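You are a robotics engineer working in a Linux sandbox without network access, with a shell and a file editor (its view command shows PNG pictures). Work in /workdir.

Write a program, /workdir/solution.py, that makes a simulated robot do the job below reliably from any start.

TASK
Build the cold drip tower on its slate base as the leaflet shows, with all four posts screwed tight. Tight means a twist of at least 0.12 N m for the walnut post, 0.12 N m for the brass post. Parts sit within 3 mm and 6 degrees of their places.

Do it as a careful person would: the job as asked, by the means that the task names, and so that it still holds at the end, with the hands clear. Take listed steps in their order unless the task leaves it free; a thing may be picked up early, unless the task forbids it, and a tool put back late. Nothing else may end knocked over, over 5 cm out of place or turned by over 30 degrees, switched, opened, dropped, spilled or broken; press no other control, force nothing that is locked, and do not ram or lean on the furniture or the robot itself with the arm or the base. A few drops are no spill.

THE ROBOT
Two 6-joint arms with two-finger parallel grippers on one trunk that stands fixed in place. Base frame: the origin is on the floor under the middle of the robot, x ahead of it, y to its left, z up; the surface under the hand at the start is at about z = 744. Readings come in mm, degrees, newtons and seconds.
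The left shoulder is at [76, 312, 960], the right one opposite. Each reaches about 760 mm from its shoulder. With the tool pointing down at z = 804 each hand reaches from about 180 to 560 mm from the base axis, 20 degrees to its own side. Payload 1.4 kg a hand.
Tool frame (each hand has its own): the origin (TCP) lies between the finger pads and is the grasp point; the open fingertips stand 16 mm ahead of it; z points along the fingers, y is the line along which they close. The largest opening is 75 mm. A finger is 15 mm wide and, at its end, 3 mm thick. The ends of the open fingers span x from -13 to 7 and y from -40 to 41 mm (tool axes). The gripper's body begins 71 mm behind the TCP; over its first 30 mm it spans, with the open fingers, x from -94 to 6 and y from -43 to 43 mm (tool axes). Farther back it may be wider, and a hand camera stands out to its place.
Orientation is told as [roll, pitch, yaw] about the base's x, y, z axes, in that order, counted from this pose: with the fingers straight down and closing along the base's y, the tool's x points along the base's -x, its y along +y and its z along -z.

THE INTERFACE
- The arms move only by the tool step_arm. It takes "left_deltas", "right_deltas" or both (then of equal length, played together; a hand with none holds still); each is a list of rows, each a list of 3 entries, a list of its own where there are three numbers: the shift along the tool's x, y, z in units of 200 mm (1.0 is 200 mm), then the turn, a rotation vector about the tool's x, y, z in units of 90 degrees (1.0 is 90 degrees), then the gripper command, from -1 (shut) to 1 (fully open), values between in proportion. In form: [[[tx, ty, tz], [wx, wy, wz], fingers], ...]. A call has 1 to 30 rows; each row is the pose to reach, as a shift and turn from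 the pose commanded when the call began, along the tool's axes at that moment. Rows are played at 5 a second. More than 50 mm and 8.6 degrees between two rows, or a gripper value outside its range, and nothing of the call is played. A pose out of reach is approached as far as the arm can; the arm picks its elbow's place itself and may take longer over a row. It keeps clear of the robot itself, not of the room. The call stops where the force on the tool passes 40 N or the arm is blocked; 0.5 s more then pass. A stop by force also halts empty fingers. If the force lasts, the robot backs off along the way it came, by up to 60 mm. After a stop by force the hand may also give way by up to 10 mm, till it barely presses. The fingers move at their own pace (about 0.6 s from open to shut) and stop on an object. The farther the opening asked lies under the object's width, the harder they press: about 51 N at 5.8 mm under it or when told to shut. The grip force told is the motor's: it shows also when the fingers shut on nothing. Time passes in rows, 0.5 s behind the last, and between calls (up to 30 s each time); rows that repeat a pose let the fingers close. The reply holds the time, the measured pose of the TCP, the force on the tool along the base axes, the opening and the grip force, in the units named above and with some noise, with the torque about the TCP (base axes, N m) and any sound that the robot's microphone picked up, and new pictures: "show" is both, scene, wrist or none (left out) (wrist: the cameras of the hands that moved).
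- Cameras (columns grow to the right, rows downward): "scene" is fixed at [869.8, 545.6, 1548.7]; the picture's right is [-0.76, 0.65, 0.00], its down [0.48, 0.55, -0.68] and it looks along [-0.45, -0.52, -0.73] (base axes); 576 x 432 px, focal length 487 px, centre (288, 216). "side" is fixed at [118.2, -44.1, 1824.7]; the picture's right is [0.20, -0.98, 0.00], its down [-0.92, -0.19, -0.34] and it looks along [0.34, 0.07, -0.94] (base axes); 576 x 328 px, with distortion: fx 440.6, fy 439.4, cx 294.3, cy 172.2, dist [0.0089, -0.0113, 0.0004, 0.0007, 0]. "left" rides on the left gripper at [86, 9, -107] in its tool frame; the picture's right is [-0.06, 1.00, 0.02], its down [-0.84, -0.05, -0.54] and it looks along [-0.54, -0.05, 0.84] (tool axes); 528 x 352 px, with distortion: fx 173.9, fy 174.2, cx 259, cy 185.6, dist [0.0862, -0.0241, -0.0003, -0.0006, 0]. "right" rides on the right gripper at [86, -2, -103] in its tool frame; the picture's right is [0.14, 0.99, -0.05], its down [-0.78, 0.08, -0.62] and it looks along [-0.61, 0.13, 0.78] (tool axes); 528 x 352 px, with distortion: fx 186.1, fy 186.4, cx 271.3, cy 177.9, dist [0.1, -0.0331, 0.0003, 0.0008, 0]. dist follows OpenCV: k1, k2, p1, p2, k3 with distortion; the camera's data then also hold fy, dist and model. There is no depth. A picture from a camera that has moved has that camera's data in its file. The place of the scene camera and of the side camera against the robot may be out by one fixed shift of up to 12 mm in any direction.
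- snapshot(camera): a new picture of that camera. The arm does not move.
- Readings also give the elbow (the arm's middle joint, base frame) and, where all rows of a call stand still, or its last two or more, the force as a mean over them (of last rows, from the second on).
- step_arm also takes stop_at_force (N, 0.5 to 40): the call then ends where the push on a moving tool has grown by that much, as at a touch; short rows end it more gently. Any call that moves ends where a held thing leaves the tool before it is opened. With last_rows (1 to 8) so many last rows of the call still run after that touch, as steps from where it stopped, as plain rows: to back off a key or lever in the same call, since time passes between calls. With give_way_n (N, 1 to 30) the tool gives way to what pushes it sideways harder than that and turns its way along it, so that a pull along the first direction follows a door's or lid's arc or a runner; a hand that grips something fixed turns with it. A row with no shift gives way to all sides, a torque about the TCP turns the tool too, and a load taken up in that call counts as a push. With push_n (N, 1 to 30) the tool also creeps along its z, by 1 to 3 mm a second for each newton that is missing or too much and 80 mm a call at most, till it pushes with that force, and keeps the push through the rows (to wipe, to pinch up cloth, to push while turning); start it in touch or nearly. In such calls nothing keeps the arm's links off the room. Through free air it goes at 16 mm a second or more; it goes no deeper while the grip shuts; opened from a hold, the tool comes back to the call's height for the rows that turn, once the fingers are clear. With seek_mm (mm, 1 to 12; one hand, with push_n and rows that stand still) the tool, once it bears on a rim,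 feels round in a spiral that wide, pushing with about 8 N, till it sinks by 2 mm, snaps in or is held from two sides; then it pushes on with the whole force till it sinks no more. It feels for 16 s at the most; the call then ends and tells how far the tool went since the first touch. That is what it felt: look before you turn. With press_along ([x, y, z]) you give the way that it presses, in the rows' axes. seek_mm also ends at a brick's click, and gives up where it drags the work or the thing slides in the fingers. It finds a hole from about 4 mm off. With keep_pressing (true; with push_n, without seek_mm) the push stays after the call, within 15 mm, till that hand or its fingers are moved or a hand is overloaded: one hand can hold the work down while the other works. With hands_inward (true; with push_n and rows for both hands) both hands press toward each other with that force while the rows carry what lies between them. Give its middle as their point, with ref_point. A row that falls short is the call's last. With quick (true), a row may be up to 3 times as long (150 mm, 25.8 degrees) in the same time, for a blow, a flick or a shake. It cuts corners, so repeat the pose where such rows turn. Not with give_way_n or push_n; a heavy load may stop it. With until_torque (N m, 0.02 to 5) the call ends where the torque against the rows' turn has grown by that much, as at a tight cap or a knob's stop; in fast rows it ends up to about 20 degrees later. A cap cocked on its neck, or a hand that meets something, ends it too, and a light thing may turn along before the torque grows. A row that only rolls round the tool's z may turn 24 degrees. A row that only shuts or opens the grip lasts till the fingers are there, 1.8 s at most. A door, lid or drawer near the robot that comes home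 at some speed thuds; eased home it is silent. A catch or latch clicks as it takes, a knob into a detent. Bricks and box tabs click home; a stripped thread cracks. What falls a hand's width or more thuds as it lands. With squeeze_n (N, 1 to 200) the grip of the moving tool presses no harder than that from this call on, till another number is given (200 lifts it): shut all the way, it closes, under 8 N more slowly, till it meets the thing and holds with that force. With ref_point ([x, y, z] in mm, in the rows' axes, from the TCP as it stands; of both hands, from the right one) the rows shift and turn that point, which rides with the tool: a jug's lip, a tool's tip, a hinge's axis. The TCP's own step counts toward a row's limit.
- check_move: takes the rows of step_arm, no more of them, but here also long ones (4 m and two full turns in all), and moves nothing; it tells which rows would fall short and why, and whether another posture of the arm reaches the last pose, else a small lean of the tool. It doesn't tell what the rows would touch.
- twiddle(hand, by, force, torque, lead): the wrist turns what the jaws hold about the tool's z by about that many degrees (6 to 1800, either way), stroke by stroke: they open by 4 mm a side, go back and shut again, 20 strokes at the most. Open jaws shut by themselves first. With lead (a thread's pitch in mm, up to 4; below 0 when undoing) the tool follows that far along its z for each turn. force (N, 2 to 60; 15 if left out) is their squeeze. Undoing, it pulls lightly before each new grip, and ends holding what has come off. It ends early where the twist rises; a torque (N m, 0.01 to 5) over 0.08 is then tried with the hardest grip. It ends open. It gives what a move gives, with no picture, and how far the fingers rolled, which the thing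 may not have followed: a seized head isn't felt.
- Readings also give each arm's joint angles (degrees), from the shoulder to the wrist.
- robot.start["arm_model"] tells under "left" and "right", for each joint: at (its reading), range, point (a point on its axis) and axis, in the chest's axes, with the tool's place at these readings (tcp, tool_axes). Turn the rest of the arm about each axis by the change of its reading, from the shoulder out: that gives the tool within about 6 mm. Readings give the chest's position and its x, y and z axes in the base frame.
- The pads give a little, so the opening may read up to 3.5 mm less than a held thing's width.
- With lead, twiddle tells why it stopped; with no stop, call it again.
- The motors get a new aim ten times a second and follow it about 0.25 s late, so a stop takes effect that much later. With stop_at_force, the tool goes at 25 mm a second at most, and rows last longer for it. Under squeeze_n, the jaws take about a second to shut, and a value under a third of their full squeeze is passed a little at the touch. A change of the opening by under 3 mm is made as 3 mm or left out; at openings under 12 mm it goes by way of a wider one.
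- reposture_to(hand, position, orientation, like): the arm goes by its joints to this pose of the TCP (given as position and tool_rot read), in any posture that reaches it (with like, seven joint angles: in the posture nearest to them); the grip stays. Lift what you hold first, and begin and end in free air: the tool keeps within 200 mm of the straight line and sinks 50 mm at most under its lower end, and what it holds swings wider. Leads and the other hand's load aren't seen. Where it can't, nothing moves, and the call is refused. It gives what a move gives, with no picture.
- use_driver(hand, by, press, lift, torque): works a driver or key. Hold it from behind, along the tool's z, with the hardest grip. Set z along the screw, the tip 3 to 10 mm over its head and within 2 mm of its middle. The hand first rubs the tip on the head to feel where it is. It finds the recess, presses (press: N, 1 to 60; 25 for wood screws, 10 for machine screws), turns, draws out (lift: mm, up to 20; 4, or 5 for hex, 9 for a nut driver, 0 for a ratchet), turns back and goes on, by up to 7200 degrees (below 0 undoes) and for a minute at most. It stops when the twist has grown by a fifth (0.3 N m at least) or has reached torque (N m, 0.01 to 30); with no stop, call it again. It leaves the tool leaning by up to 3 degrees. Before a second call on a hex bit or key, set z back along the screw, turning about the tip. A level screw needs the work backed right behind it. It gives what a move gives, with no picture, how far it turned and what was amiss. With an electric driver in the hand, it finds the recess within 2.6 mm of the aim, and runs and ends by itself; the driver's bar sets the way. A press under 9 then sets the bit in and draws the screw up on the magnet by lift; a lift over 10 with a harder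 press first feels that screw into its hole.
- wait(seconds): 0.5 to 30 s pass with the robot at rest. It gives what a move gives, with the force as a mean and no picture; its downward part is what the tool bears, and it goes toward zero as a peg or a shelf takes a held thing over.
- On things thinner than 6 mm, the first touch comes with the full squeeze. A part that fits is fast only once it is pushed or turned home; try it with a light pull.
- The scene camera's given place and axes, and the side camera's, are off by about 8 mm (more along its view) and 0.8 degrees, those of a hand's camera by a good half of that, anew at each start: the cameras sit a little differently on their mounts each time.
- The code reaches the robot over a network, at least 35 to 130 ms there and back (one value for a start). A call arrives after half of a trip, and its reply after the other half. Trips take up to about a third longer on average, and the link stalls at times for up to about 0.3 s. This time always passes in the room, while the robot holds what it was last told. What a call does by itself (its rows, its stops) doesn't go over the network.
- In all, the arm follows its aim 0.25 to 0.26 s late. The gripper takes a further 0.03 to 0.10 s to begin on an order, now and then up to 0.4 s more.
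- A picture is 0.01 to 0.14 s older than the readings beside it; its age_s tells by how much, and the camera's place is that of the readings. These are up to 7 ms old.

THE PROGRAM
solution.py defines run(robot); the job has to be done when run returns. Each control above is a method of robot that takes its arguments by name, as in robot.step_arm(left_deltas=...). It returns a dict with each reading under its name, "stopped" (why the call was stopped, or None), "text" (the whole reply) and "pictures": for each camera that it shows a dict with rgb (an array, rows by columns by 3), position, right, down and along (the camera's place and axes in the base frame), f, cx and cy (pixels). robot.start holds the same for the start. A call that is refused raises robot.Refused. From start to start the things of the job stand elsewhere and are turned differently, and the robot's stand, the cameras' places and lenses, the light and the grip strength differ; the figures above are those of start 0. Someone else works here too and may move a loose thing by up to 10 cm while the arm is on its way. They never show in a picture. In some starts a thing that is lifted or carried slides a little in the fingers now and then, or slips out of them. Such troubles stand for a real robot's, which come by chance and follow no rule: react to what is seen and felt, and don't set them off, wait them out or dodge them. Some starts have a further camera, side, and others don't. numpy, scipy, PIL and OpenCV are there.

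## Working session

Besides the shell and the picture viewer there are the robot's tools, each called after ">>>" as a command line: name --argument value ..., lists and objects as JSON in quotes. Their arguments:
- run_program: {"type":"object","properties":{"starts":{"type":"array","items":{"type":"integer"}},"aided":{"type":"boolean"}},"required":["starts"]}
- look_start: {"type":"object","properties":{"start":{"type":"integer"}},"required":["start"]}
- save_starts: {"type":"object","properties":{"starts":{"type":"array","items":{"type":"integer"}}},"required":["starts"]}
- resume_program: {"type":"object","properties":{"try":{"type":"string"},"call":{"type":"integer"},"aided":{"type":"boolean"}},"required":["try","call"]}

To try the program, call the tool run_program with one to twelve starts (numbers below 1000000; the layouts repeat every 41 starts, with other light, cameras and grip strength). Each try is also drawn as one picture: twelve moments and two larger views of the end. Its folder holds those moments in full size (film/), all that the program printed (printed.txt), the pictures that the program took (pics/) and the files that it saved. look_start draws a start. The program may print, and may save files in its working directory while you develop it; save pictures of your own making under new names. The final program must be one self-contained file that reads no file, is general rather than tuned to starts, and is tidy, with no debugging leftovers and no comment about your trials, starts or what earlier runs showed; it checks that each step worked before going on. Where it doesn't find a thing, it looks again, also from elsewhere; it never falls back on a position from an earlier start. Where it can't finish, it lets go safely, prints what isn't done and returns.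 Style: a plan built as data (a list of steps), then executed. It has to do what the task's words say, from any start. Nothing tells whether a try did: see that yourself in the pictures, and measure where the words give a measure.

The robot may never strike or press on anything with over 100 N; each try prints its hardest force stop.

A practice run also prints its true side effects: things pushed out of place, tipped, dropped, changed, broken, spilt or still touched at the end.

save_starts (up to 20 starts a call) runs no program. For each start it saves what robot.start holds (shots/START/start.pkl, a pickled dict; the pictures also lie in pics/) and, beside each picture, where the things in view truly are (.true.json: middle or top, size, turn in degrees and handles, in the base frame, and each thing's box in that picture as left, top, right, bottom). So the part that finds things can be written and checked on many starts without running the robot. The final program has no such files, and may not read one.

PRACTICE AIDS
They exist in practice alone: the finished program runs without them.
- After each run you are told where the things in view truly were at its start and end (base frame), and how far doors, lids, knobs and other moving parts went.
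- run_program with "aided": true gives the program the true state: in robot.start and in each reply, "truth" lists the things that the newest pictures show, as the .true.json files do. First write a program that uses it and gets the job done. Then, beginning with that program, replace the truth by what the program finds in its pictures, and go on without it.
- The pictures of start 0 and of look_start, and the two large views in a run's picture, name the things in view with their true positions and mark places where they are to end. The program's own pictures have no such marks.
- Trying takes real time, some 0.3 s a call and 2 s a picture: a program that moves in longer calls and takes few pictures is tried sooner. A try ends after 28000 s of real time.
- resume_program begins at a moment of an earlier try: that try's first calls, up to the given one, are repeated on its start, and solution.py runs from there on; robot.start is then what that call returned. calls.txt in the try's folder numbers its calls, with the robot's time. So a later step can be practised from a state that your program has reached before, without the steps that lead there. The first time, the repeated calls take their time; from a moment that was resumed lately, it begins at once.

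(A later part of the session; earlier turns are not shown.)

```bash
cd /workdir && cat src/c_vision.py
```

```text
# ---------------------------------------------------------------- pictures

ROBOT_SOLIDS = np.array([block((-120, -400, 825), (150, 400, 895)), block((-60, -60, 0), (60, 60, 1800))])


@dataclass
class Posture:
    """An arm's readings, and what turns them into true joint angles."""
    joints: np.ndarray
    opening: float
    terms: np.ndarray
    slack: np.ndarray


def posture_of(hand, reply, command):
    joints = read_joints(hand, reply)
    load = gravity_torques(joints)
    terms = [np.ones(6), load, np.tanh(load / 0.05), np.tanh((command - joints) / 0.4)]
    return Posture(joints, reply[hand + "_gripper_width"], np.hstack([np.diag(t) for t in terms]), np.zeros(6))


TERM_SPREAD = np.array([[0.6, 0.9, 1.0, 3.0, 2.0, 2.5], [0.01, 0.07, 0.13, 0.45, 0.6, 0.5],
                        [0.01, 0.1, 0.1, 0.2, 0.2, 0.1], [0.2, 0.05, 0.05, 0.1, 0.15, 0.2]]).ravel()
MOUNT_SPREAD = np.array([2.7, 2.7, 5.3, 0.3, 0.3, 0.3])
STAND_SPREAD = np.array([10.0, 3.5, 4.5, 0.25, 0.4, 0.1])
STAND_PITCH = -0.75
SLACK_SPREAD = np.array([0.1, 0.1, 0.1, 0.15, 0.15, 0.15])


class View:
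    """A picture from a hand camera, with the postures of both arms at that time."""

    def __init__(self, hand, picture, postures):
        self.hand, self.postures, self.posture = hand, postures, postures[hand]
        self.rgb = np.asarray(picture["rgb"], np.uint8)
        self.smooth = cv2.GaussianBlur(self.rgb.astype(np.float32), (0, 0), 0.6)
        self.size = np.array(self.rgb.shape[1::-1])
        self.focus = np.array([picture["f"], picture.get("fy", picture["f"])])
        self.centre = np.array([picture["cx"], picture["cy"]]) - 0.5
        self.lens = np.array(picture.get("dist", np.zeros(5)), float)
        r2 = np.linspace(0, 3, 100) ** 2
        rising = 1 + 3 * self.lens[0] * r2 + 5 * self.lens[1] * r2 ** 2 > 0.5
        self.field = r2[np.cumprod(rising) > 0][-1]
        self.pose = np.eye(4)
        self.free = np.ones(self.rgb.shape[:2], np.uint8)

    @property
    def eye(self):
        return self.pose[:3, 3]

    def project(self, points):
        """Pixels of the points, and whether they fall inside the picture."""
        local = (points - self.eye) @ self.pose[:3, :3]
        depth = np.maximum(local[..., 2], 1e-3)
        x, y = local[..., 0] / depth, local[..., 1] / depth
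        r2 = x * x + y * y
        ahead = r2 < self.field
        r2 = np.minimum(r2, self.field)
        k1, k2, p1, p2 = self.lens[:4]
        gain = 1 + r2 * (k1 + k2 * r2) + 2 * (p1 * y + p2 * x) * ahead
        pixels = np.stack([x * gain + p2 * r2, y * gain + p1 * r2], axis=-1) * self.focus + self.centre
        return pixels, ahead & np.all((pixels > 2) & (pixels < self.size - 3), axis=-1)

    def rays(self, pixels):
        """Directions of the pixels in the camera's frame."""
        flat = ((pixels - self.centre) / self.focus).reshape(-1, 1, 2)
        flat = cv2.undistortPointsIter(flat, np.eye(3), self.lens, None, None, (3, 30, 1e-7))
        return unit(np.c_[flat[:, 0], np.ones(len(flat))])

    def lookup(self, image, pixels):
        index = np.clip(np.rint(pixels), 0, self.size - 1).astype(int)
        return image[index[..., 1], index[..., 0]]

    def sees(self, points):
        pixels, inside = self.project(points)
        return pixels, inside & (self.lookup(self.free, pixels) > 0)

    def colours(self, pixels):
        spots = pixels.reshape(len(pixels), -1, 2).astype(np.float32)
        found = cv2.remap(self.smooth, spots, None, cv2.INTER_CUBIC, borderMode=cv2.BORDER_REPLICATE)
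        return found.reshape(pixels.shape[:-1] + (3,))

    def mask_gripper(self, tool, margin):
        self.free[:] = 1
        for corners in gripper_hulls(self.posture.opening):
            pixels = np.clip(self.project(placed(tool, corners))[0], -3000, 3000)
            cv2.fillConvexPoly(self.free, cv2.convexHull(np.rint(pixels).astype(np.int32)), 0)
        self.free = cv2.erode(self.free, np.ones((2 * margin + 1,) * 2, np.uint8))

    def trace(self, samples):
        """Edge samples in the picture: pixels, outward normals, length per mm, and trust."""
        points = samples[..., 0, :]
        pixels = self.project(points)[0]
        along, first, second = ((self.project(points + 0.1 * samples[..., k, :])[0] - pixels) * 10
                                for k in (1, 2, 3))
        normals = unit(along)[..., ::-1] * (1, -1)
        first, second = np.sum(first * normals, axis=-1), np.sum(second * normals, axis=-1)
        normals *= np.where(first + second > 0, -1, 1)[..., None]
        border = first * second > 0
        narrow = np.minimum(np.abs(first), np.abs(second))
        broad = np.maximum(np.abs(first), np.abs(second))
        trust = np.where(border, np.clip(broad / 4, 0.2, 1), 0.6 * np.clip(narrow - 3, 0, 1))
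        return pixels, normals, norm(along), trust, border


class Sighting:
    """The edges that a view shows near the expected outline of one thing."""

    PEAKS = 4
    NOISE = 0.55

    def __init__(self, view, samples, spacing, origin, links, covariance, least_reach):
        pixels, normals, stretch, trust, border = view.trace(samples)
        keep = trust > 0.1
        self.pixels, self.normals, self.points = pixels[keep], normals[keep], samples[keep, 0]
        self.border = border[keep]
        self.trust = (trust * np.minimum(stretch * spacing / 2.5, 1))[keep]
        gradient = np.stack([np.sum((view.project(self.points + 0.1 * axis)[0] - self.pixels) * self.normals, axis=1)
                             for axis in np.eye(3)], axis=1) * 10
        arms = self.points - origin
        self.slopes = np.c_[gradient, np.cross(arms, gradient) * RAD, np.sum(arms * gradient, axis=1) / 100,
                            self.normals, self.border]
        self.view, self.links = view, links
        own = self.slopes[:, :7]
        doubt = np.sqrt(np.sum(own @ (links @ covariance @ links.T) * own, axis=1))
        self.doubt = max(np.percentile(doubt, 80) if keep.any() else 0, least_reach)
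        self.moved = np.zeros(len(own))
        self.looseness = 0.2 + 0.3 * min(self.doubt, 3)
        self.support = 0.0

    def search(self):
        """Find the strongest edges across the outline and slide the outline onto them."""
        reach = min(np.ceil(2.5 * self.doubt + 2), 14)
        steps = np.arange(-reach - 1, reach + 1.1, 0.5)
        sideways = self.normals[:, ::-1] * (1, -1)
        grid = (self.pixels[:, None, None] + self.normals[:, None, None] * steps[:, None, None]
                + sideways[:, None, None] * np.array([-1.2, 0, 1.2])[:, None])
        strip = self.view.colours(grid)
        line = strip.mean(axis=2)
        rise = norm(line[:, 2:] - line[:, :-2])
        slant = norm(strip[:, 1:-1, 2] - strip[:, 1:-1, 0]) / 2.4
        before, here, after = rise[:, :-2], rise[:, 1:-1], rise[:, 2:]
        strength = here ** 2 / (here ** 2 + 16) / (1 + (2.2 * slant[:, 1:-1] / (here + 1)) ** 4)
        strength *= here / (cv2.dilate(rise, np.ones((1, 13), np.uint8))[:, 1:-1] + 1e-6)
        strength *= (here > before) & (here >= after)
        place = steps[2:-2] + 0.25 * (after - before) / np.maximum(2 * here - before - after, 1e-6)
        best = np.argsort(-strength, axis=1)[:, :self.PEAKS]
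        self.strengths = np.take_along_axis(strength, best, axis=1)
        self.offsets = np.clip(np.take_along_axis(place, best, axis=1), -20, 20)
        if self.doubt > 0.7:
            span = np.arange(-reach + 2, reach - 1.9)
            slides = np.array(list(product(span, span)))
            fit = self._matches(slides @ self.normals.T, 1.0).max(axis=-1) @ self.trust / self.trust.sum()
            self.moved = self.normals @ slides[np.argmax(fit - 0.015 * norm(slides) ** 2 / self.doubt ** 2)]

    def _matches(self, moved, width):
        return self.strengths * np.exp(-0.5 * ((self.offsets - moved[..., None]) / width) ** 2)

    def equations(self, width):
        """Normal equations for the state, with this picture's own small shift and blur taken out."""
        matches = self._matches(self.moved, width)
        total = matches.sum(axis=1) + 1e-9
        aims = np.sum(matches * self.offsets, axis=1) / total
        weighted = self.slopes.T * (self.trust * total / (total + 0.15) / self.NOISE ** 2)
        matrix, vector = weighted @ self.slopes, weighted @ aims
        own = matrix[7:, 7:] + np.diag(np.array([self.looseness, self.looseness, 0.15]) ** -2)
        self.own = np.linalg.solve(own, np.c_[matrix[7:, :7], vector[7:]])
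        reduced = np.c_[matrix[:7, :7], vector[:7]] - matrix[:7, 7:] @ self.own
        return reduced[:, :7], reduced[:, 7]

    def follow(self, step):
        change = self.links @ step
        own = self.own[:, 7] - self.own[:, :7] @ change
        self.moved = self.slopes @ np.r_[change, own]
        self.looseness = np.sqrt(0.12 ** 2 + 0.35 * own[:2] @ own[:2])
        matches = self._matches(self.slopes[:, :7] @ change, 0.9).max(axis=1)
        weights = self.trust * np.where(self.border, 1, 0.3)
        self.support = np.minimum(1.5 * matches, 1) @ weights / weights.sum()


# ------------------------------------------------------------- world model

@dataclass(eq=False)
class Thing:
    """A part; while a hand holds it, its pose is in that tool's frame."""
    shape: Shape
    pose: np.ndarray
    slot: slice
    holder: str = None
    built: bool = False


class World:
    """One joint estimate of the arms' errors, the cameras' mounts, the parts' scale and poses."""

    ARM = len(TERM_SPREAD)
    SCALE = 0

    def __init__(self, start):
        self.scale = 1.0
        self.table = None
        self.things = []
        self.greys = {}
        self.covariance = np.array([[5.0 ** 2]])
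        self.errors, self.stands, self.mounts = {}, {}, {}
        self.error_slots, self.stand_slots, self.mount_slots = {}, {}, {}
        for hand in SIDE:
            picture = start["pictures"][hand]
            camera = shift(picture["position"])
            axes = np.transpose([picture["right"], picture["down"], picture["along"]])
            camera[:3, :3] = Rotation.from_matrix(axes).as_matrix()
            self.mounts[hand] = inverse(read_pose(hand, start)) @ camera
            self.errors[hand] = np.zeros(self.ARM)
            self.stands[hand] = STANDS[hand] @ turn(EY, STAND_PITCH)
            self.error_slots[hand] = self._new_slot(TERM_SPREAD)
            self.stand_slots[hand] = self._new_slot(STAND_SPREAD)
            self.mount_slots[hand] = self._new_slot(MOUNT_SPREAD, self.mounts[hand])

    def _new_slot(self, spread, axes=np.eye(4)):
        slot = slice(len(self.covariance), len(self.covariance) + len(spread))
        self.covariance = np.pad(self.covariance, (0, len(spread)))
        self.loosen(slot, spread, axes)
        return slot

    def loosen(self, slot, spread, axes=np.eye(4)):
        """Add doubt to a slot; for a pose, along the axes of the given frame."""
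        turning = np.kron(np.eye(2), axes[:3, :3]) if len(spread) == 6 else np.eye(len(spread))
        self.covariance[slot, slot] += turning @ np.diag(np.square(spread)) @ turning.T

    def add(self, shape, pose, spread):
        self.things.append(Thing(shape, pose, self._new_slot(spread)))
        return self.things[-1]

    def reset(self, thing, pose, spread, holder=None):
        thing.pose, thing.holder = pose, holder
        self.covariance[thing.slot] = 0
        self.covariance[:, thing.slot] = 0
        self.loosen(thing.slot, spread)

    def true_joints(self, hand, posture):
        return posture.joints + posture.terms @ self.errors[hand] + posture.slack

    def frames(self, hand, posture):
        return link_frames(self.stands[hand], self.true_joints(hand, posture))

    def tool(self, hand, posture):
        return self.frames(hand, posture)[6]

    def pose_of(self, thing, postures):
        return self.tool(thing.holder, postures[thing.holder]) @ thing.pose if thing.holder else thing.pose

    def solids(self, shape, pose):
        return shape.solids * (1, 1, 1, self.scale) @ inverse(pose)

    def aim(self, view, margin=2):
        """Set the view's camera pose and gripper mask from the present estimate."""
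        tool = self.tool(view.hand, view.posture)
        view.pose = tool @ self.mounts[view.hand]
        view.mask_gripper(tool, margin)

    def outline(self, shape, poses, eye, stride):
        """Edge samples of a shape at each pose, in the base frame."""
        eyes = np.einsum("nij,ni->nj", poses[:, :3, :3], eye - poses[:, :3, 3]) / self.scale
        samples, seen = shape.outline(eyes, stride)
        samples = rotated(poses[:, None], samples) * self.scale
        samples[:, :, 0] += poses[:, None, :3, 3]
        return samples, seen

    def behind_other_arm(self, view, points):
        hand = OTHER[view.hand]
        posture = view.postures[hand]
        balls = arm_balls(self.frames(hand, posture), hand_balls(posture.opening, self.mounts[hand]))
        centres, spots = balls[:, :3] - view.eye, points - view.eye
        along = unit(spots) @ centres.T
        crossed = norm(centres) ** 2 - along ** 2 < (balls[:, 3] + 3) ** 2
        return np.any(crossed & (along > 0) & (along < norm(spots)[..., None] + 3), axis=-1)


class Adjustment:
    """Least-squares update of the world model from a set of views."""

    def __init__(self, world, views):
        self.world, self.views = world, views
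        self.postures = list({id(p): p for view in views for hand, p in view.postures.items()
                              if hand == view.hand or any(t.holder == hand for t in world.things)}.values())
        self.known = len(world.covariance)
        self.covariance = np.pad(world.covariance, (0, 6 * len(self.postures)))
        self.covariance[self.known:, self.known:] = np.diag(np.tile(SLACK_SPREAD ** 2, len(self.postures)))
        self.prior = self.information = np.linalg.inv(self.covariance)
        self.gone = np.concatenate([np.zeros(self.known)] + [p.slack for p in self.postures])

    def _slack_slot(self, posture):
        first = self.known + 6 * [id(p) for p in self.postures].index(id(posture))
        return slice(first, first + 6)

    def tool_links(self, hand, posture):
        """How the tool twists about the base's origin as the state changes."""
        frames = self.world.frames(hand, posture)
        slope = twist_transfer(frames[6, :3, 3], np.zeros(3)) @ jacobian(frames)
        links = self.rider_links(np.eye(4), self.world.stands[hand], self.world.stand_slots[hand])
        links[:, self.world.error_slots[hand]] = slope @ posture.terms
        links[:, self._slack_slot(posture)] = slope
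        return links

    def rider_links(self, tool, pose, slot):
        """The same for something whose pose is kept in the tool's frame."""
        links = np.zeros((6, len(self.gone)))
        links[:, slot] = twist_transfer((tool @ pose)[:3, 3], np.zeros(3)) @ np.kron(np.eye(2), tool[:3, :3])
        return links

    def mount_links(self, view):
        world = self.world
        return self.rider_links(world.tool(view.hand, view.posture), world.mounts[view.hand],
                                world.mount_slots[view.hand])

    def solve(self, terms):
        """The step of the state that best meets the (links, matrix, vector) terms."""
        matrix, vector = self.prior.copy(), -self.prior @ self.gone
        for links, own_matrix, own_vector in terms:
            used = np.flatnonzero(links.any(axis=0))
            links = links[:, used]
            matrix[np.ix_(used, used)] += links.T @ own_matrix @ links
            vector[used] += links.T @ own_vector
        self.information = matrix
        return np.linalg.solve(matrix, vector)

    def apply(self, step):
        world = self.world
        self.gone += step
        world.scale *= 1 + step[world.SCALE] / 100
        for hand in SIDE:
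            world.errors[hand] = world.errors[hand] + step[world.error_slots[hand]]
            world.stands[hand] = twisted(world.stands[hand], step[world.stand_slots[hand]])
            world.mounts[hand] = twisted(world.mounts[hand], step[world.mount_slots[hand]])
        for thing in world.things:
            thing.pose = twisted(thing.pose, step[thing.slot])
        for posture in self.postures:
            posture.slack = posture.slack + step[self._slack_slot(posture)]
        self.covariance = np.linalg.inv(self.information)
        known = self.covariance[:self.known, :self.known]
        world.covariance = (known + known.T) / 2
        for view in self.views:
            world.aim(view)

    def _sighting(self, view, samples, spacing, origin, links, scaled, least_reach):
        links = np.r_[twist_transfer(np.zeros(3), origin) @ links, np.zeros((1, len(self.gone)))]
        links[6, self.world.SCALE] = scaled
        sighting = Sighting(view, samples, spacing, origin, links, self.covariance, least_reach)
        if sighting.trust.sum() < 3:
            return None
        sighting.search()
        return sighting

    def _finger_sightings(self, view, least_reach):
        tool = self.world.tool(view.hand, view.posture)
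        samples = rotated(tool, finger_edges(view.posture.opening))
        samples[:, 0] += tool[:3, 3]
        samples = samples[view.project(samples[:, 0])[1]]
        yield None, self._sighting(view, samples, EDGE_STEP, tool[:3, 3], -self.mount_links(view), 0, least_reach)

    def _thing_sightings(self, view, things, least_reach):
        world = self.world
        camera_links = self.tool_links(view.hand, view.posture) + self.mount_links(view)
        poses = {thing: world.pose_of(thing, view.postures) for thing in world.things}
        middles = {t: placed(poses[t], EZ * t.shape.height / 2) - view.eye for t in world.things}
        sizes = {t: np.arcsin(min(1, 1.1 * np.hypot(t.shape.radius, t.shape.height / 2) / norm(middles[t])))
                 for t in world.things}
        for thing in things:
            pose, distance = poses[thing], norm(middles[thing])
            if distance > 3.4 * view.focus[0] + 100 or middles[thing] @ view.pose[:3, 2] < 0:
                continue
            stride = max(1, int(2.0 * distance / view.focus[0] / EDGE_STEP))
            samples, seen = world.outline(thing.shape, pose[None], view.eye, stride)
            samples = samples[seen & view.sees(samples[:, :, 0])[1]]
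            if len(samples) < 4:
                continue
            blockers = [world.solids(t.shape, poses[t]) for t in world.things
                        if t is not thing and not t.shape.clear
                        and unit(middles[t]) @ unit(middles[thing]) > np.cos(sizes[t] + sizes[thing])]
            samples = samples[~hidden(np.concatenate(blockers + [ROBOT_SOLIDS]), samples[:, 0], view.eye, 0.8)
                              & ~world.behind_other_arm(view, samples[:, 0])]
            if thing.holder:
                posture = view.postures[thing.holder]
                links = (self.tool_links(thing.holder, posture)
                         + self.rider_links(world.tool(thing.holder, posture), thing.pose, thing.slot))
            else:
                links = self.rider_links(np.eye(4), pose, thing.slot)
            yield thing, self._sighting(view, samples, EDGE_STEP * stride, pose[:3, 3], links - camera_links, 1,
                                        least_reach)

    def fit_edges(self, things, fingers=False, rounds=2):
        """Fit the outlines of the things; returns the sightings of each."""
        found = []
        for view in self.views:
            self.world.aim(view)
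        for count in range(rounds):
            least_reach = 0.3 if count else 0.6
            found = [pair for view in self.views for pair in self._thing_sightings(view, things, least_reach)]
            if fingers:
                found += [pair for view in self.views for pair in self._finger_sightings(view, least_reach)]
            found = [(thing, sighting) for thing, sighting in found if sighting]
            for width in (1.0, 0.7, 0.6) if count else (1.8, 1.4, 1.1, 0.9, 0.7):
                step = self.solve((s.links, *s.equations(width)) for _, s in found)
                for _, sighting in found:
                    sighting.follow(step)
            self.apply(step)
        return {thing: [s for t, s in found if t is thing] for thing in things + [None]}

    def fit_features(self, matches):
        """Make matched picture features agree with the cameras' poses."""
        for width in (0.08, 0.05, 0.03, 0.015, 0.008, 0.005, 0.003, 0.003):
            links = {view: twist_transfer(np.zeros(3), view.eye)
                     @ (self.tool_links(view.hand, view.posture) + self.mount_links(view)) for view in self.views}
            terms = []
            for first, second, a, b in matches:
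                a, b, line = rotated(first.pose, a), rotated(second.pose, b), first.eye - second.eye
                normal = np.cross(a, b)
                turn_a, turn_b = np.cross(a, np.cross(b, line)), np.cross(b, np.cross(line, a))
                size = np.hypot(norm(turn_a), norm(turn_b))
                miss = normal @ line / size
                normal -= np.outer(normal @ unit(line), unit(line))
                slopes = np.c_[normal, turn_a * RAD, -normal, turn_b * RAD] / size[:, None]
                weighted = slopes.T / (1 + (miss / width) ** 2) ** 2 / max(width, 0.012) ** 2
                terms.append((np.r_[links[first], links[second]], weighted @ slopes, -weighted @ miss))
            self.apply(self.solve(terms))


def match_features(world, views):
    """Pairs of views with the rays of the features that both show."""
    detector = cv2.SIFT_create(900, contrastThreshold=0.012, enable_precise_upscale=True)
    features = {}
    for view in views:
        world.aim(view, margin=8)
        keys, codes = detector.detectAndCompute(cv2.cvtColor(view.rgb, cv2.COLOR_RGB2GRAY), view.free)
        if len(keys) > 10:
            rays = view.rays(np.array([key.pt for key in keys]))
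            spots = placed(view.pose, rays * 2000)
            keep = view.project(spots)[1] & ~world.behind_other_arm(view, spots)
            if keep.sum() > 10:
                features[view] = rays[keep], np.sqrt(codes / codes.sum(axis=1, keepdims=True))[keep]
    matches = []
    for first, second in combinations(features, 2):
        likeness = features[first][1] @ features[second][1].T
        partner = likeness.argmax(axis=1)
        gaps = 1 + np.partition(-likeness, 1, axis=1)[:, :2]
        good = (gaps[:, 0] < 0.6 * gaps[:, 1]) & (likeness.argmax(axis=0)[partner] == np.arange(len(partner)))
        if good.sum() >= 10 and norm(first.eye - second.eye) > 30:
            matches.append((first, second, features[first][0][good], features[second][0][partner[good]]))
    return matches


def fit_mount(world, views):
    """Locate a camera on its hand by the fingers, which stand still while the background blurs."""
    view = copy(views[0])
    view.smooth = np.mean([other.smooth for other in views], axis=0)
    view.pose = world.mounts[view.hand]
    samples = finger_edges(view.posture.opening)
    across = 1.5 * view.trace(samples)[1]
    span = np.arange(-10, 11)
    shifts = rotated(view.pose, list(product(span, span, 2 * span)))
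    pixels, inside = view.project(samples[:, 0] - shifts[:, None])
    rise = np.log((view.colours(pixels + across).sum(axis=-1) + 60) / (view.colours(pixels - across).sum(axis=-1) + 60))
    adjustment = Adjustment(world, [view])
    step = np.zeros(len(adjustment.gone))
    step[world.mount_slots[view.hand]][:3] = shifts[np.argmax(np.sum(rise * inside, axis=1))]
    adjustment.apply(step)
    return adjustment.fit_edges([], fingers=True, rounds=4)[None][0].support
```

```bash
cd /workdir && cat src/d_finding.py && cat dev/t8.py dev/t1.py dev/build.py
```

```text
# ----------------------------------------------------------------- finding

CELL = 4.0
AREA_LOW, AREA_HIGH = np.array([120.0, -680.0]), np.array([760.0, 680.0])
AREA = np.stack(np.meshgrid(*map(np.arange, AREA_LOW, AREA_HIGH, (CELL, CELL)), indexing="ij"), axis=-1)
BOARD_THICKNESS = 10.0
DIRECTIONS = 12


def at_height(spots, z):
    return np.concatenate([spots, np.full(spots.shape[:-1] + (1,), z)], axis=-1)


def on_map(raster, points):
    index = np.clip(np.rint((points[..., :2] - AREA_LOW) / CELL), 0, np.array(raster.shape) - 1).astype(int)
    return raster[index[..., 0], index[..., 1]]


def tint(rgb):
    level = np.log(np.maximum(rgb, 0) + 8)
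    return np.stack([level.mean(axis=-1), level[..., 0] - level[..., 1], level[..., 1] - level[..., 2]], axis=-1)


def table_grey(views, height):
    """The tint of the bare table in one camera's views."""
    spots = at_height(AREA[30:-20:3, 50:-40:3], height)
    tints = []
    for view in views:
        pixels, seen = view.sees(spots)
        tints.append(tint(view.lookup(view.smooth, pixels[seen])))
    tints = np.concatenate(tints)
    warmth = tints[:, 1] + tints[:, 2]
    cool = tints[warmth < np.percentile(warmth, 15) + 0.12]
    return np.r_[np.percentile(cool[:, 0], 60), np.median(cool[:, 1:], axis=0)]


def triangulate(matches):
    points = []
    for first, second, a, b in matches:
        a, b, line = rotated(first.pose, a), rotated(second.pose, b), second.eye - first.eye
        normal = np.cross(a, b)
        depth = np.sum(np.cross(line, b) * normal, axis=1) / norm(normal) ** 2
        good = (norm(normal) > 0.25) & (np.abs(unit(normal) @ line) < 2) & (depth > 150)
        points.append((first.eye + a * depth[:, None])[good])
    return np.concatenate(points)


def edge_maps(view):
    """Edge strength for each direction, once sharp and once spread out."""
    image = cv2.GaussianBlur(view.smooth, (0, 0), 0.6)
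    dx, dy = cv2.Sobel(image, -1, 1, 0) / 8, cv2.Sobel(image, -1, 0, 1) / 8
    xx, xy, yy = (dx * dx).sum(axis=2), (dx * dy).sum(axis=2), (dy * dy).sum(axis=2)
    size, angle = np.sqrt(xx + yy), np.arctan2(2 * xy, xx - yy) / 2
    strength = size ** 2 / (size ** 2 + 8) * np.sqrt(size / (cv2.dilate(size, np.ones((7, 7), np.uint8)) + 1e-6))
    maps = np.zeros((2, DIRECTIONS) + size.shape, np.uint8)
    for k in range(DIRECTIONS):
        maps[0, k] = 255 * strength * cv2.pow(np.cos(angle - np.float32(k * np.pi / DIRECTIONS)), 10)
        maps[1, k] = cv2.dilate(maps[0, k], cv2.getStructuringElement(cv2.MORPH_ELLIPSE, (5, 5)))
    return maps


class Finder:
    """Searches a set of views for parts, by their colours and outlines."""

    SAMPLES = 48

    def __init__(self, world, views):
        self.world, self.views = world, views
        self.maps = {view: edge_maps(view) for view in views}
        self.tints = {view: (tint(view.smooth) - world.greys[view.hand]).astype(np.float32) for view in views}
        self.layers, self.rasters, self.outlines = {}, {}, {}
        self.random = np.random.default_rng(0)
        for view in views:
            world.aim(view)

    @staticmethod
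    def nearness(view, points):
        return 1 / (1 + (norm(points - view.eye) / (view.focus[0] + 200)) ** 6)

    def raster(self, colour, height):
        """For each cell of the table's area, how well the views agree on this colour at this height."""
        level = round(height / CELL)
        if level not in self.layers:
            spots = at_height(AREA, level * CELL).reshape(-1, 3)
            self.layers[level] = []
            for view in self.views:
                weights = self.nearness(view, spots)
                cells = np.flatnonzero(weights > 0.08)
                pixels, seen = view.sees(spots[cells])
                self.layers[level].append((cells[seen].astype(np.int32), weights[cells[seen]].astype(np.float32),
                                           view.lookup(self.tints[view], pixels[seen])))
        if (colour, level) not in self.rasters:
            mean, spread = np.array(COLOURS[colour], np.float32)
            votes, total = np.zeros((2, AREA.size // 2))
            for cells, weights, tints in self.layers[level]:
                votes[cells] += weights * np.exp(-0.2 * np.square((tints - mean) / spread).sum(axis=1))
                total[cells] += weights
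            self.rasters[colour, level] = (votes / (total + 0.1)).reshape(AREA.shape[:2])
        return self.rasters[colour, level]

    def colour_scores(self, shape, poses):
        scores = np.ones(len(poses))
        for colour, spots in shape.paint:
            points = placed(poses, spots * self.world.scale)
            levels, found = np.rint(points[..., 2] / CELL), np.zeros(points.shape[:2])
            for level in np.unique(levels):
                found[levels == level] = on_map(self.raster(colour, level * CELL), points[levels == level])
            scores *= found.mean(axis=1) ** (1 / len(shape.paint))
        return scores

    def _outline(self, shape, way):
        """An even choice of a shape's edge points and tangents, as seen from one direction."""
        if (shape, way) not in self.outlines:
            eye = unit(np.array(way, float)) * 320
            samples, seen = shape.outline(eye[None])
            point, tangent, first, second = np.moveaxis(samples[seen], 1, 0)
            across = np.cross(tangent, unit(eye - point))
            border = np.sum(across * first, axis=1) * np.sum(across * second, axis=1) > 0
            share = np.cumsum(norm(across) * np.where(border, 1, 0.4))
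            chosen = np.searchsorted(share, (np.arange(self.SAMPLES) + 0.5) / self.SAMPLES * share[-1])
            self.outlines[shape, way] = np.r_[point[chosen], (point + 0.5 * tangent)[chosen]]
        return self.outlines[shape, way]

    def edge_scores(self, shape, poses, spread):
        votes, total = np.zeros((2, len(poses)))
        middles = placed(poses, EZ * shape.height / 2)
        for view in self.views:
            weights = self.nearness(view, middles)
            near = np.flatnonzero((weights > 0.12) & view.project(middles)[1])
            if len(near) == 0:
                continue
            eyes = np.einsum("nij,ni->nj", poses[near, :3, :3], view.eye - poses[near, :3, 3])
            ways = np.rint(unit(eyes) * 7).astype(int)
            _, first, index = np.unique(ways @ (400, 20, 1), return_index=True, return_inverse=True)
            outlines = np.array([self._outline(shape, tuple(way)) for way in ways[first].tolist()])
            pixels, seen = view.sees(placed(poses[near], outlines[index] * self.world.scale))
            seen, along = seen[:, :self.SAMPLES], pixels[:, self.SAMPLES:] - pixels[:, :self.SAMPLES]
            direction = np.rint((heading(along) + 90) * DIRECTIONS / 180).astype(int) % DIRECTIONS
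            column, row = np.moveaxis(np.rint(pixels[:, :self.SAMPLES] * seen[..., None]).astype(int), -1, 0)
            votes[near] += weights[near] * np.mean(self.maps[view][spread, direction, row, column] * seen, axis=1)
            total[near] += weights[near] * seen.mean(axis=1)
        return votes / 255 / (total + 0.15)

    def _climb(self, shape, poses, freedom):
        """Improve each pose by ever smaller random twists about the part's middle."""
        middle = shift(EZ * shape.height * self.world.scale / 2)
        rests, count = poses[:, 2, :3], len(poses)
        for size, spread in ((1, 1), (1, 1), (0.6, 1), (0.6, 0), (0.4, 0), (0.3, 0), (0.2, 0), (0.12, 0)):
            twists = self.random.normal(size=(count, 40, 6)) * freedom * size
            twists[:, 0] = 0
            tried = twisted((poses @ middle)[:, None], twists) @ inverse(middle)
            scores = self.edge_scores(shape, tried.reshape(-1, 4, 4), spread).reshape(count, -1)
            scores -= 0.05 * norm(tried[..., 2, :3] - rests[:, None])
            poses = tried[np.arange(count), scores.argmax(axis=1)]
        return poses, scores.max(axis=1)

    def _apart(self, shape, poses, others):
        """Which poses keep the part out of the other things."""
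        scale = self.world.scale
        spots = np.concatenate([spots for _, spots in shape.paint] + [[EZ * shape.height / 2]])
        points, apart = placed(poses, spots * scale), np.ones(len(poses), bool)
        for thing in others:
            local = placed(inverse(thing.pose), points) / scale
            extent = np.abs(thing.shape.edges[:, 0, :2]).max(axis=0)
            inside = (np.all(np.abs(local[..., :2]) < extent, axis=-1) & (norm(local[..., :2]) < thing.shape.radius)
                      & (local[..., 2] > -12) & (local[..., 2] < (thing.shape.height + 6 if thing.shape.round else 16)))
            apart &= inside.mean(axis=1) < 0.25
        return apart

    def search(self, shape, attitude, levels, others, where=None):
        """The best (score, pose) pairs of a shape resting in this attitude on one of the levels."""
        lying = 45 < lean(attitude) < 135
        turns = turn(EZ, np.arange(0, 360, 20) if lying else [0] if shape.round else np.arange(0, 180, 6))
        coarse = 1 if shape.round and shape.radius < 20 else 2
        spots = AREA[::coarse, ::coarse].reshape(-1, 2)
        spots = spots if where is None else spots[norm(spots - where[:2]) < 170]
        poses, scores = np.zeros((0, 4, 4)), np.zeros(0)
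        for level, turning in product(levels, turns):
            tried = shift(at_height(spots, level)) @ turning @ attitude
            found = self.colour_scores(shape, tried)
            poses, scores = np.r_[poses, tried[found > 0.2]], np.r_[scores, found[found > 0.2]]
        order = np.argsort(-scores)
        order = order[self._apart(shape, poses[order], others)][:15000 if len(turns) == 1 else 4000]
        if len(order) == 0:
            return []
        order = order[scores[order] > 0.5 * scores[order[0]]]
        poses = poses[order]
        scores = self.edge_scores(shape, poses, 1) * np.sqrt(scores[order])
        marks = placed(poses, np.array([(0, 0, 0), (0, 0, min(shape.height, 30))])).reshape(-1, 6)
        peaks = []
        while len(peaks) < 10 and scores.max() > 0:
            peaks.append(scores.argmax())
            scores[norm(marks - marks[peaks[-1]]) < 11] = 0
        tilt = 6 if lying or shape.radius > 20 else 0
        freedom = (2.5, 2.5, 1.5, tilt, tilt, 6 * lying) if shape.round else (2.5, 2.5, 2, 3, 3, 2)
        poses, scores = self._climb(shape, poses[peaks], np.array(freedom))
        scores *= np.sqrt(self.colour_scores(shape, poses)) * self._apart(shape, poses, others)
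        return [(scores[k], poses[k]) for k in np.argsort(-scores)]


def lying_attitude(shape, scale):
    return shift(EZ * 0.95 * shape.radius * scale) @ turn(EY, 90) @ shift(-EZ * shape.height * scale / 2)
from off import *
import glob
from multiprocessing import Pool
def job(d):
    w,V,T=pickle.load(open(f'tmp/w{d}.pkl','rb')); w.greys={}; t0=time.time()
    P=triangulate(match_features(w,V)); Q=P[(P[:,0]>200)&(P[:,0]<600)&(abs(P[:,1])<420)]
    zs=np.arange(700,800); z=zs[np.argmax([(abs(Q[:,2]-k)<3).sum() for k in zs])]
    for v in V: w.aim(v)
    for h in SIDE: w.greys[h]=table_grey([v for v in V if v.hand==h],z-10)
    F=Finder(w,V); r=[]
    for w.scale in (.94,1.,1.06): r.append((*F.search(BASE,np.eye(4),[z-10],[])[0],w.scale))
    sc,p,w.scale=max(r,key=lambda x:x[0]); b=w.add(BASE,aligned(p,EZ),[3,3,3,.05,.05,2]); w.covariance[0,0]=4
    S=Adjustment(w,V).fit_edges([b],False,3); tb=shift((*T[0]['centre'][:2],T[0]['foot_top_z'][0]))@turn(EZ,T[0]['yaw'])
    if tb[:3,0]@b.pose[:3,0]<0: tb=tb@turn(EZ,180)
    G=tb@inverse(b.pose)
    out=f"{d} z {z} {b.pose[2,3]:.1f} base {sc:.2f} scale {w.scale:.3f} {T[0]['size'][0]/190:.3f} t {time.time()-t0:.0f}\n"
    lv=[b.pose[2,3],b.pose[2,3]+10*w.scale]
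    for sh,n in [(LONG_DECK,1),(SHORT_DECK,1),(BLUE_GLASS,1),(AMBER_GLASS,1),(WALNUT_POST,2),(BRASS_POST,2),(RING,2),(COVER,1),(FILTER,1),(SPREADER,1),(NOZZLE,1),(SERVER,1),(COASTER,1),(HOLDER,1),(FINIAL,2)]:
        t0=time.time(); r=F.search(sh,np.eye(4),lv,w.things)
        if sh in (NOZZLE,FINIAL): r+=F.search(sh,lying_attitude(sh,w.scale),lv,w.things)
        r.sort(key=lambda x:-x[0]); out+=f' {sh.name.split()[0][:3]}{sh.name.split()[1][:3]}'
        for k in range(n+1):
            r=[x for x in r if F._apart(sh,x[1][None],w.things)[0]]
            if not r: break
            sc,p=r.pop(0)
            if k==n: out+=f' /{sc:.2f}'; break
            w.add(sh,p,[1.5,1.5,1.5,2,2,2]); c=placed(G@p,EZ*sh.height*w.scale/2); e=min([(norm(c-t['centre']),lean(p)-t['tilt']) for t in T if SH[t['name']] is sh]+[(99,0)])
            out+=f' {sc:.2f}'+(f'(E{e[0]:.0f},{e[1]:.0f})' if (e[0]>4 or abs(e[1])>5) and 'post' not in sh.name else '')
        if time.time()-t0>3: out+=f' {time.time()-t0:.0f}s'
    pickle.dump((w,V,P),open(f'tmp/f{d}.pkl','wb'))
    return out
if __name__=='__main__':
    for o in Pool(2).imap(job,[d[5:] for d in sorted(glob.glob('runs/010_*'))]): print(o.replace('0.','.'))
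from off import *
import glob
from multiprocessing import Pool
def job(d):
    L=load(d); V=xviews(L,['scan','near']); w=World(L[0]['o']); out=d
    for h in SIDE:
        vs=[v for v in V if v.hand==h]
        S=fit_mount(w,vs); out+=f" {w.mounts[h][:3,3]} {S:.2f}"
    t=time.time(); M=match_features(w,V)
    Adjustment(w,V).fit_features(M); out+=f" {len(M)} {sum(len(m[2]) for m in M)} {time.time()-t:.1f}"
    for h in SIDE: out+=f" {w.mounts[h][:3,3]}"
    pickle.dump((w,V,L[0]['o']['truth']),open(f'tmp/w{d}.pkl','wb'))
    return out
if __name__=='__main__':
    for o in Pool(2).imap(job,[d[5:] for d in sorted(glob.glob('runs/010_*')+glob.glob('runs/009*'))]): print(o)
import sys,glob
s='\n\n'.join(open(f).read().rstrip('\n')+'\n' for f in sorted(glob.glob('/workdir/src/*.py')))
open('/workdir/dev/sol.py','w').write(s)
open('/workdir/solution.py','w').write(s+''.join('\n\n'+open(f).read() for f in sys.argv[1:]))
```

```bash
cd /workdir && cat dev/xlib.py dev/off.py dev/view.py dev/e5.py
```

```text
import pickle, time
import numpy as np, cv2
from scipy.spatial.transform import Rotation as Ro
np.set_printoptions(precision=2, suppress=True, linewidth=200)
R0 = np.diag([-1., 1., -1.])
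SIDE = {'left': 1, 'right': -1}
def rot(v): return cv2.Rodrigues(np.asarray(v, float))[0]
def rvec(R): return Ro.from_matrix(R).as_rotvec()
def Rz(a): return rot([0, 0, np.radians(a)])
def Ry(a): return rot([0, np.radians(a), 0])
def Rx(a): return rot([np.radians(a), 0, 0])
def tool_R(az, tilt, side=0): return Rz(az) @ Ry(-tilt) @ Rx(side) @ R0
def read_R(rpy): return Ro.from_euler('xyz', rpy, degrees=True).as_matrix() @ R0
RT = np.array([[0, 0, 1.], [0, 1, 0], [-1, 0, 0]])
def own(h, q):
    s = SIDE[h]
    return np.array([-s * q[0], q[1], q[3] - 90, q[4], s * (q[5] - 90), -s * q[6]])
def fk(h, a, full=False):
    p = np.array([60., 300 * SIDE[h], 960]); P = []; A = []
    R = np.eye(3)
    for k, (ax, off) in enumerate([(2, (20, 0, 0)), (1, (0, 0, 264)), (1, (245, 0, 60)), (1, (74, 0, 0)), (2, (0, 0, 0)), (0, (166.25, 0, -44))]):
        P.append(p); A.append(R[:, ax])
        R = R @ rot(np.eye(3)[ax] * np.radians(a[k])); p = p + R @ off
    return (p, R @ RT, np.array(P), np.array(A)) if full else (p, R @ RT)
LO = np.array([-140, -88, -76, -88, -88, -118.]); HI = np.array([140, 118, 85, 88, 88, 118.])
def ik(h, p, R):
    W = p - R @ [44, 0, 166.25] - [60, 300 * SIDE[h], 960]
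    a1 = np.arctan2(W[1], W[0]); r = np.hypot(W[0], W[1]) - 20
    M = rot([0, 0, -a1]) @ R @ RT.T
    a5 = np.arcsin(M[1, 0]); t = np.arctan2(-M[2, 0], M[0, 0]); a6 = np.arctan2(-M[1, 2], M[1, 1])
    x = r - 74 * np.cos(t); z = W[2] + 74 * np.sin(t)
    L = np.hypot(245, 60); d = np.hypot(x, z)
    c = (d * d - 264 ** 2 - L * L) / (2 * 264 * L)
    if abs(c) > 1: return None
    b = np.arccos(c); a2 = np.arctan2(x, z) - np.arctan2(L * np.sin(b), 264 + L * np.cos(b))
    a3 = b - np.arctan2(245, 60)
    a = np.degrees([a1, a2, a3, t - a2 - a3, a5, a6])
    return a if np.all(a >= LO) and np.all(a <= HI) else None
class X:
    def __init__(s, robot):
        s.r = robot; s.last = robot.start; s.log = []
        s.cmd = {h: s.pose(h) for h in SIDE}
        s.g = {h: robot.start[h + '_gripper_width'] / 37.5 - 1 if robot.start[h + '_finger_force'] < 2 else -1 for h in SIDE}
        s.rec('start', robot.start)
    def pose(s, h): return np.array(s.last[h + '_position']), read_R(s.last[h + '_tool_rot'])
    def rec(s, tag, o):
        if 'left_position' in o: s.last = o
        s.log.append(dict(tag=tag, o=o, st={k: v for k, v in s.last.items() if k not in ('pictures', 'truth', 'text')}, cmd=dict(s.cmd)))
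        return o
    def rows(s, h, poses, g):
        p0, R0_ = s.cmd[h]
        return [[(R0_.T @ (p - p0) / 200).tolist(), (rvec(R0_.T @ R) / (np.pi / 2)).tolist(), float(g)] for p, R in poses]
    def path(s, h, poses, g=None, tag='', **kw):
        if g is not None: s.g[h] = g
        out = [s.cmd[h]]
        for p, R in poses:
            p0, Ra = out[-1]; v = rvec(Ra.T @ R); n = int(max(np.linalg.norm(p - p0) / 48, np.linalg.norm(v) / .145)) + 1
            out += [(p0 + (p - p0) * k / n, Ra @ rot(v * k / n)) for k in range(1, n + 1)]
        poses = out[1:]
        for i in range(0, len(poses), 30):
            ch = poses[i:i + 30]
            o = s.r.step_arm(**{h + '_deltas': s.rows(h, ch, s.g[h])}, **kw)
            s.cmd[h] = ch[-1]
            s.rec(tag, o)
            if o['stopped']:
                print('STOPPED', tag, o['stopped']); s.cmd[h] = s.pose(h); break
        return o
    def go(s, h, p, R=None, g=None, step=30, hold=0, tag='', **kw):
        p0, R0_ = s.cmd[h]; p = np.array(p, float); R = R0_ if R is None else R
        if ik(h, p, R) is None: print('NO IK', h, p, tag)
        v = rvec(R0_.T @ R)
        n = int(max(1, np.ceil(np.linalg.norm(p - p0) / step), np.ceil(np.degrees(np.linalg.norm(v)) / 8)))
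        return s.path(h, [(p0 + (p - p0) * k / n, R0_ @ rot(v * k / n)) for k in range(1, n + 1)] + [(p, R)] * hold, g, tag, **kw)
    def snap(s, cam, tag=''):
        return s.rec(tag, s.r.snapshot(camera=cam))
    def show(s, h, tag=''):
        p, R = s.pose(h); o = s.last
        print(tag, h, 't', o['time'], 'p', p, 'err', p - s.cmd[h][0], 'rerr', np.degrees(rvec(R @ s.cmd[h][1].T)), 'F', o[h + '_ft_force'], 'T', o[h + '_torque'], 'w', o[h + '_gripper_width'], o[h + '_finger_force'])
    def save(s):
        pickle.dump(s.log, open('log.pkl', 'wb'))
def jac(h, a):
    p, R, P, A = fk(h, a, True)
    return np.r_[np.cross(A, p - P).T * np.pi / 180, A.T]
def joints(h, o):
    a = own(h, o[h + '_joint angles']); p, R = fk(h, a)
    e = np.r_[np.array(o[h + '_position']) - p, np.degrees(rvec(read_R(o[h + '_tool_rot']) @ R.T))]
    J = jac(h, a); W = np.array([1 / .06 ** 2] * 3 + [1 / .035 ** 2] * 3)
    return a + np.linalg.solve(J.T @ (J * W[:, None]) + np.eye(6) / .03 ** 2, J.T @ (W * e))
import os; os.environ['OMP_NUM_THREADS']=os.environ['OPENBLAS_NUM_THREADS']='1'
import sys,time; sys.path.insert(0,'/workdir/dev')
import sol
from sol import *; from view import *; from plot import plot
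np.set_printoptions(precision=2, suppress=True, linewidth=200)
def xviews(L,tags):
    V=[]
    for p in pics(L):
        if p['tag'] in tags and p['cam'] in SIDE:
            po={}
            for h in SIDE:
                T=np.eye(4);T[:3,3],T[:3,:3]=p['cmd'][h]; po[h]=posture_of(h,p['st'],backward(STANDS[h],T))
            V.append(View(p['cam'],p,po))
    return V
SH={s.name:s for s in vars(sol).values() if isinstance(s,Shape)}; SH.update({'slate tower base':BASE,'black seat ring':RING,'amber grounds glass':AMBER_GLASS,'blue water glass':BLUE_GLASS})
def draw(view,S,sc=3,crop=None):
    im=cv2.resize(view.rgb,None,fx=sc,fy=sc,interpolation=cv2.INTER_CUBIC)
    for t,l in S.items():
        for s in l:
            if s.view is view:
                m=s._matches(s.moved,.8).max(1)
                for p,n,d,q in zip(s.pixels,s.normals,s.moved,m):
                    cv2.circle(im,tuple(np.rint(((p+n*d+.5)*sc-.5)).astype(int)),1,(0,255,0) if q>.3 else (255,0,255),-1)
    im=im[::-1,::-1]
    if crop: im=im[int(crop[1]*sc):int(crop[3]*sc),int(crop[0]*sc):int(crop[2]*sc)]
    return np.ascontiguousarray(im)
def tri(obs):
    A=np.zeros((3,3));b=np.zeros(3)
    for v,(x,y) in obs:
        d=rotated(v.pose,v.rays(np.array([[527.-x,351.-y]])))[0]; M=np.eye(3)-np.outer(d,d); A+=M;b+=M@v.eye
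    return np.linalg.solve(A,b)
cv2.setNumThreads(1)
def add_truth(w,T,sp=.4):
    w.scale=T[0]['size'][0]/190; w.covariance[0,0]=.2**2
    for t in T:
        if t['tilt']==0:
            sh=SH[t['name']]; z=(t['centre'][2]-sh.height*w.scale/2+t['foot_top_z'][0])/2
            w.add(sh,shift((*t['centre'][:2],z))@turn(EZ,t['yaw']),[sp,sp,sp,.05,.05,.5])
def crops(w,S,t,n=4,size=300):
    l=sorted(S[t],key=lambda s:-s.trust.sum())[:n]; out=[]
    for s in l:
        v=s.view; lo,hi=s.pixels.min(0),s.pixels.max(0); c=(lo+hi)/2; sc=size/((hi-lo).max()*1.15+8)
        A=np.array([[-sc,0,size/2+sc*c[0]],[0,-sc,size/2+sc*c[1]]]); im=cv2.warpAffine(v.rgb,A,(size,size),flags=cv2.INTER_CUBIC)
        m=s._matches(s.moved,.8).max(1)
        for p,q in zip(s.pixels+s.normals*s.moved[:,None],m): cv2.circle(im,tuple(np.rint(A@np.r_[p,1]).astype(int)),1,(0,255,0) if q>.3 else (255,0,255),-1)
        cv2.putText(im,f'{s.support:.2f}',(2,12),0,.45,(255,255,0)); out.append(im)
    return out+[np.zeros((size,size,3),np.uint8)]*(n-len(out))
def rigid(P,Q):
    P=np.array(P);Q=np.array(Q); R=Rotation.align_vectors(Q-Q.mean(0),P-P.mean(0))[0].as_matrix(); G=np.eye(4);G[:3,:3]=R;G[:3,3]=Q.mean(0)-R@P.mean(0); return G
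def lock(d):
    G=np.eye(4)
    for sp in (8,4,2):
        w,V,T=pickle.load(open(f'/workdir/tmp/w{d}.pkl','rb')); add_truth(w,T,sp); P0=[t.pose for t in w.things]
        for t in w.things: t.pose=aligned(G@t.pose,EZ); w.loosen(t.slot,[0,0,0,.01,.01,1.5])
        S=Adjustment(w,V[:26]).fit_edges(list(w.things),False,3 if sp>2 else 2)
        good=[k for k,t in enumerate(w.things) if np.mean([s.support for s in S[t]])>.68]
        G=rigid([P0[k][:3,3] for k in good],[w.things[k].pose[:3,3] for k in good]) if len(good)>5 else w.things[0].pose@inverse(P0[0])
    if len(V)>26: S=Adjustment(w,V[26:]).fit_edges(list(w.things),False,3)
    return w,V,P0,G,S
import sys,pickle,numpy as np,cv2
def load(run):
    import glob
    f=(glob.glob(f'/workdir/runs/{run}/log.pkl')+glob.glob(f'/workdir/runs/{run}*/log.pkl'))[0]
    return pickle.load(open(f,'rb'))
def pics(log):
    return [dict(p,cam=c,st=e['st'],tag=e['tag'],truth=e['o'].get('truth'),cmd=e['cmd']) for e in log for c,p in (e['o'].get('pictures') or {}).items()]
def grid(ims,cols,out):
    h=max(i.shape[0] for i in ims);w=max(i.shape[1] for i in ims)
    S=np.zeros((h*((len(ims)+cols-1)//cols),w*cols,3),np.uint8)
    for k,i in enumerate(ims): S[k//cols*h:k//cols*h+i.shape[0],k%cols*w:k%cols*w+i.shape[1]]=i
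    cv2.imwrite(out,S[:,:,::-1])
if __name__=='__main__':
    P=pics(load(sys.argv[1])); sc=float(sys.argv[2]); cols=int(sys.argv[3]); crop=[int(v) for v in sys.argv[4].split(',')] if ',' in sys.argv[4] else None
    ims=[]
    for k in sys.argv[5:]:
        p=P[int(k)];im=p['rgb']
        if p['cam'] in('left','right'): im=im[::-1,::-1]
        if crop: im=im[crop[1]:crop[3],crop[0]:crop[2]]
        im=cv2.resize(np.ascontiguousarray(im),None,fx=sc,fy=sc,interpolation=cv2.INTER_CUBIC)
        cv2.putText(im,f"{k} {p['tag']}",(3,14),0,0.5,(255,255,0)); ims.append(im)
    grid(ims,cols,'/workdir/tmp/a.png')
def run(robot):
    x = X(robot)
    def shot(h,p,R,tag,g=None):
        p=np.array(p,float); a=ik(h,p,R)
        if a is None or a[2]<-62: return False
        x.go(h,p,R,hold=2,g=g); x.snap(h,tag); return True
    for h in SIDE:
        s=SIDE[h]
        for xx,y,z,az,t in [(270,440,945,0,0),(400,450,940,-20,5),(490,400,940,-60,10),(480,260,940,0,20),(520,330,935,60,15),(370,250,940,40,0),(260,250,940,0,-5),(260,60,940,-10,0),(380,60,940,-70,0),(470,100,940,40,10),(520,60,1000,-30,45),(450,150,1080,-50,40),(270,440,1000,30,0)]:
            if not shot(h,(xx,y*s,z),tool_R(az*s,t),'scan',g=1): print('no',xx,y)
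            if xx==370:
                for g in (0,-0.6,-1):
                    x.go(h,*x.cmd[h],g=g,hold=4); x.snap(h,'finger')
    x.save()
```

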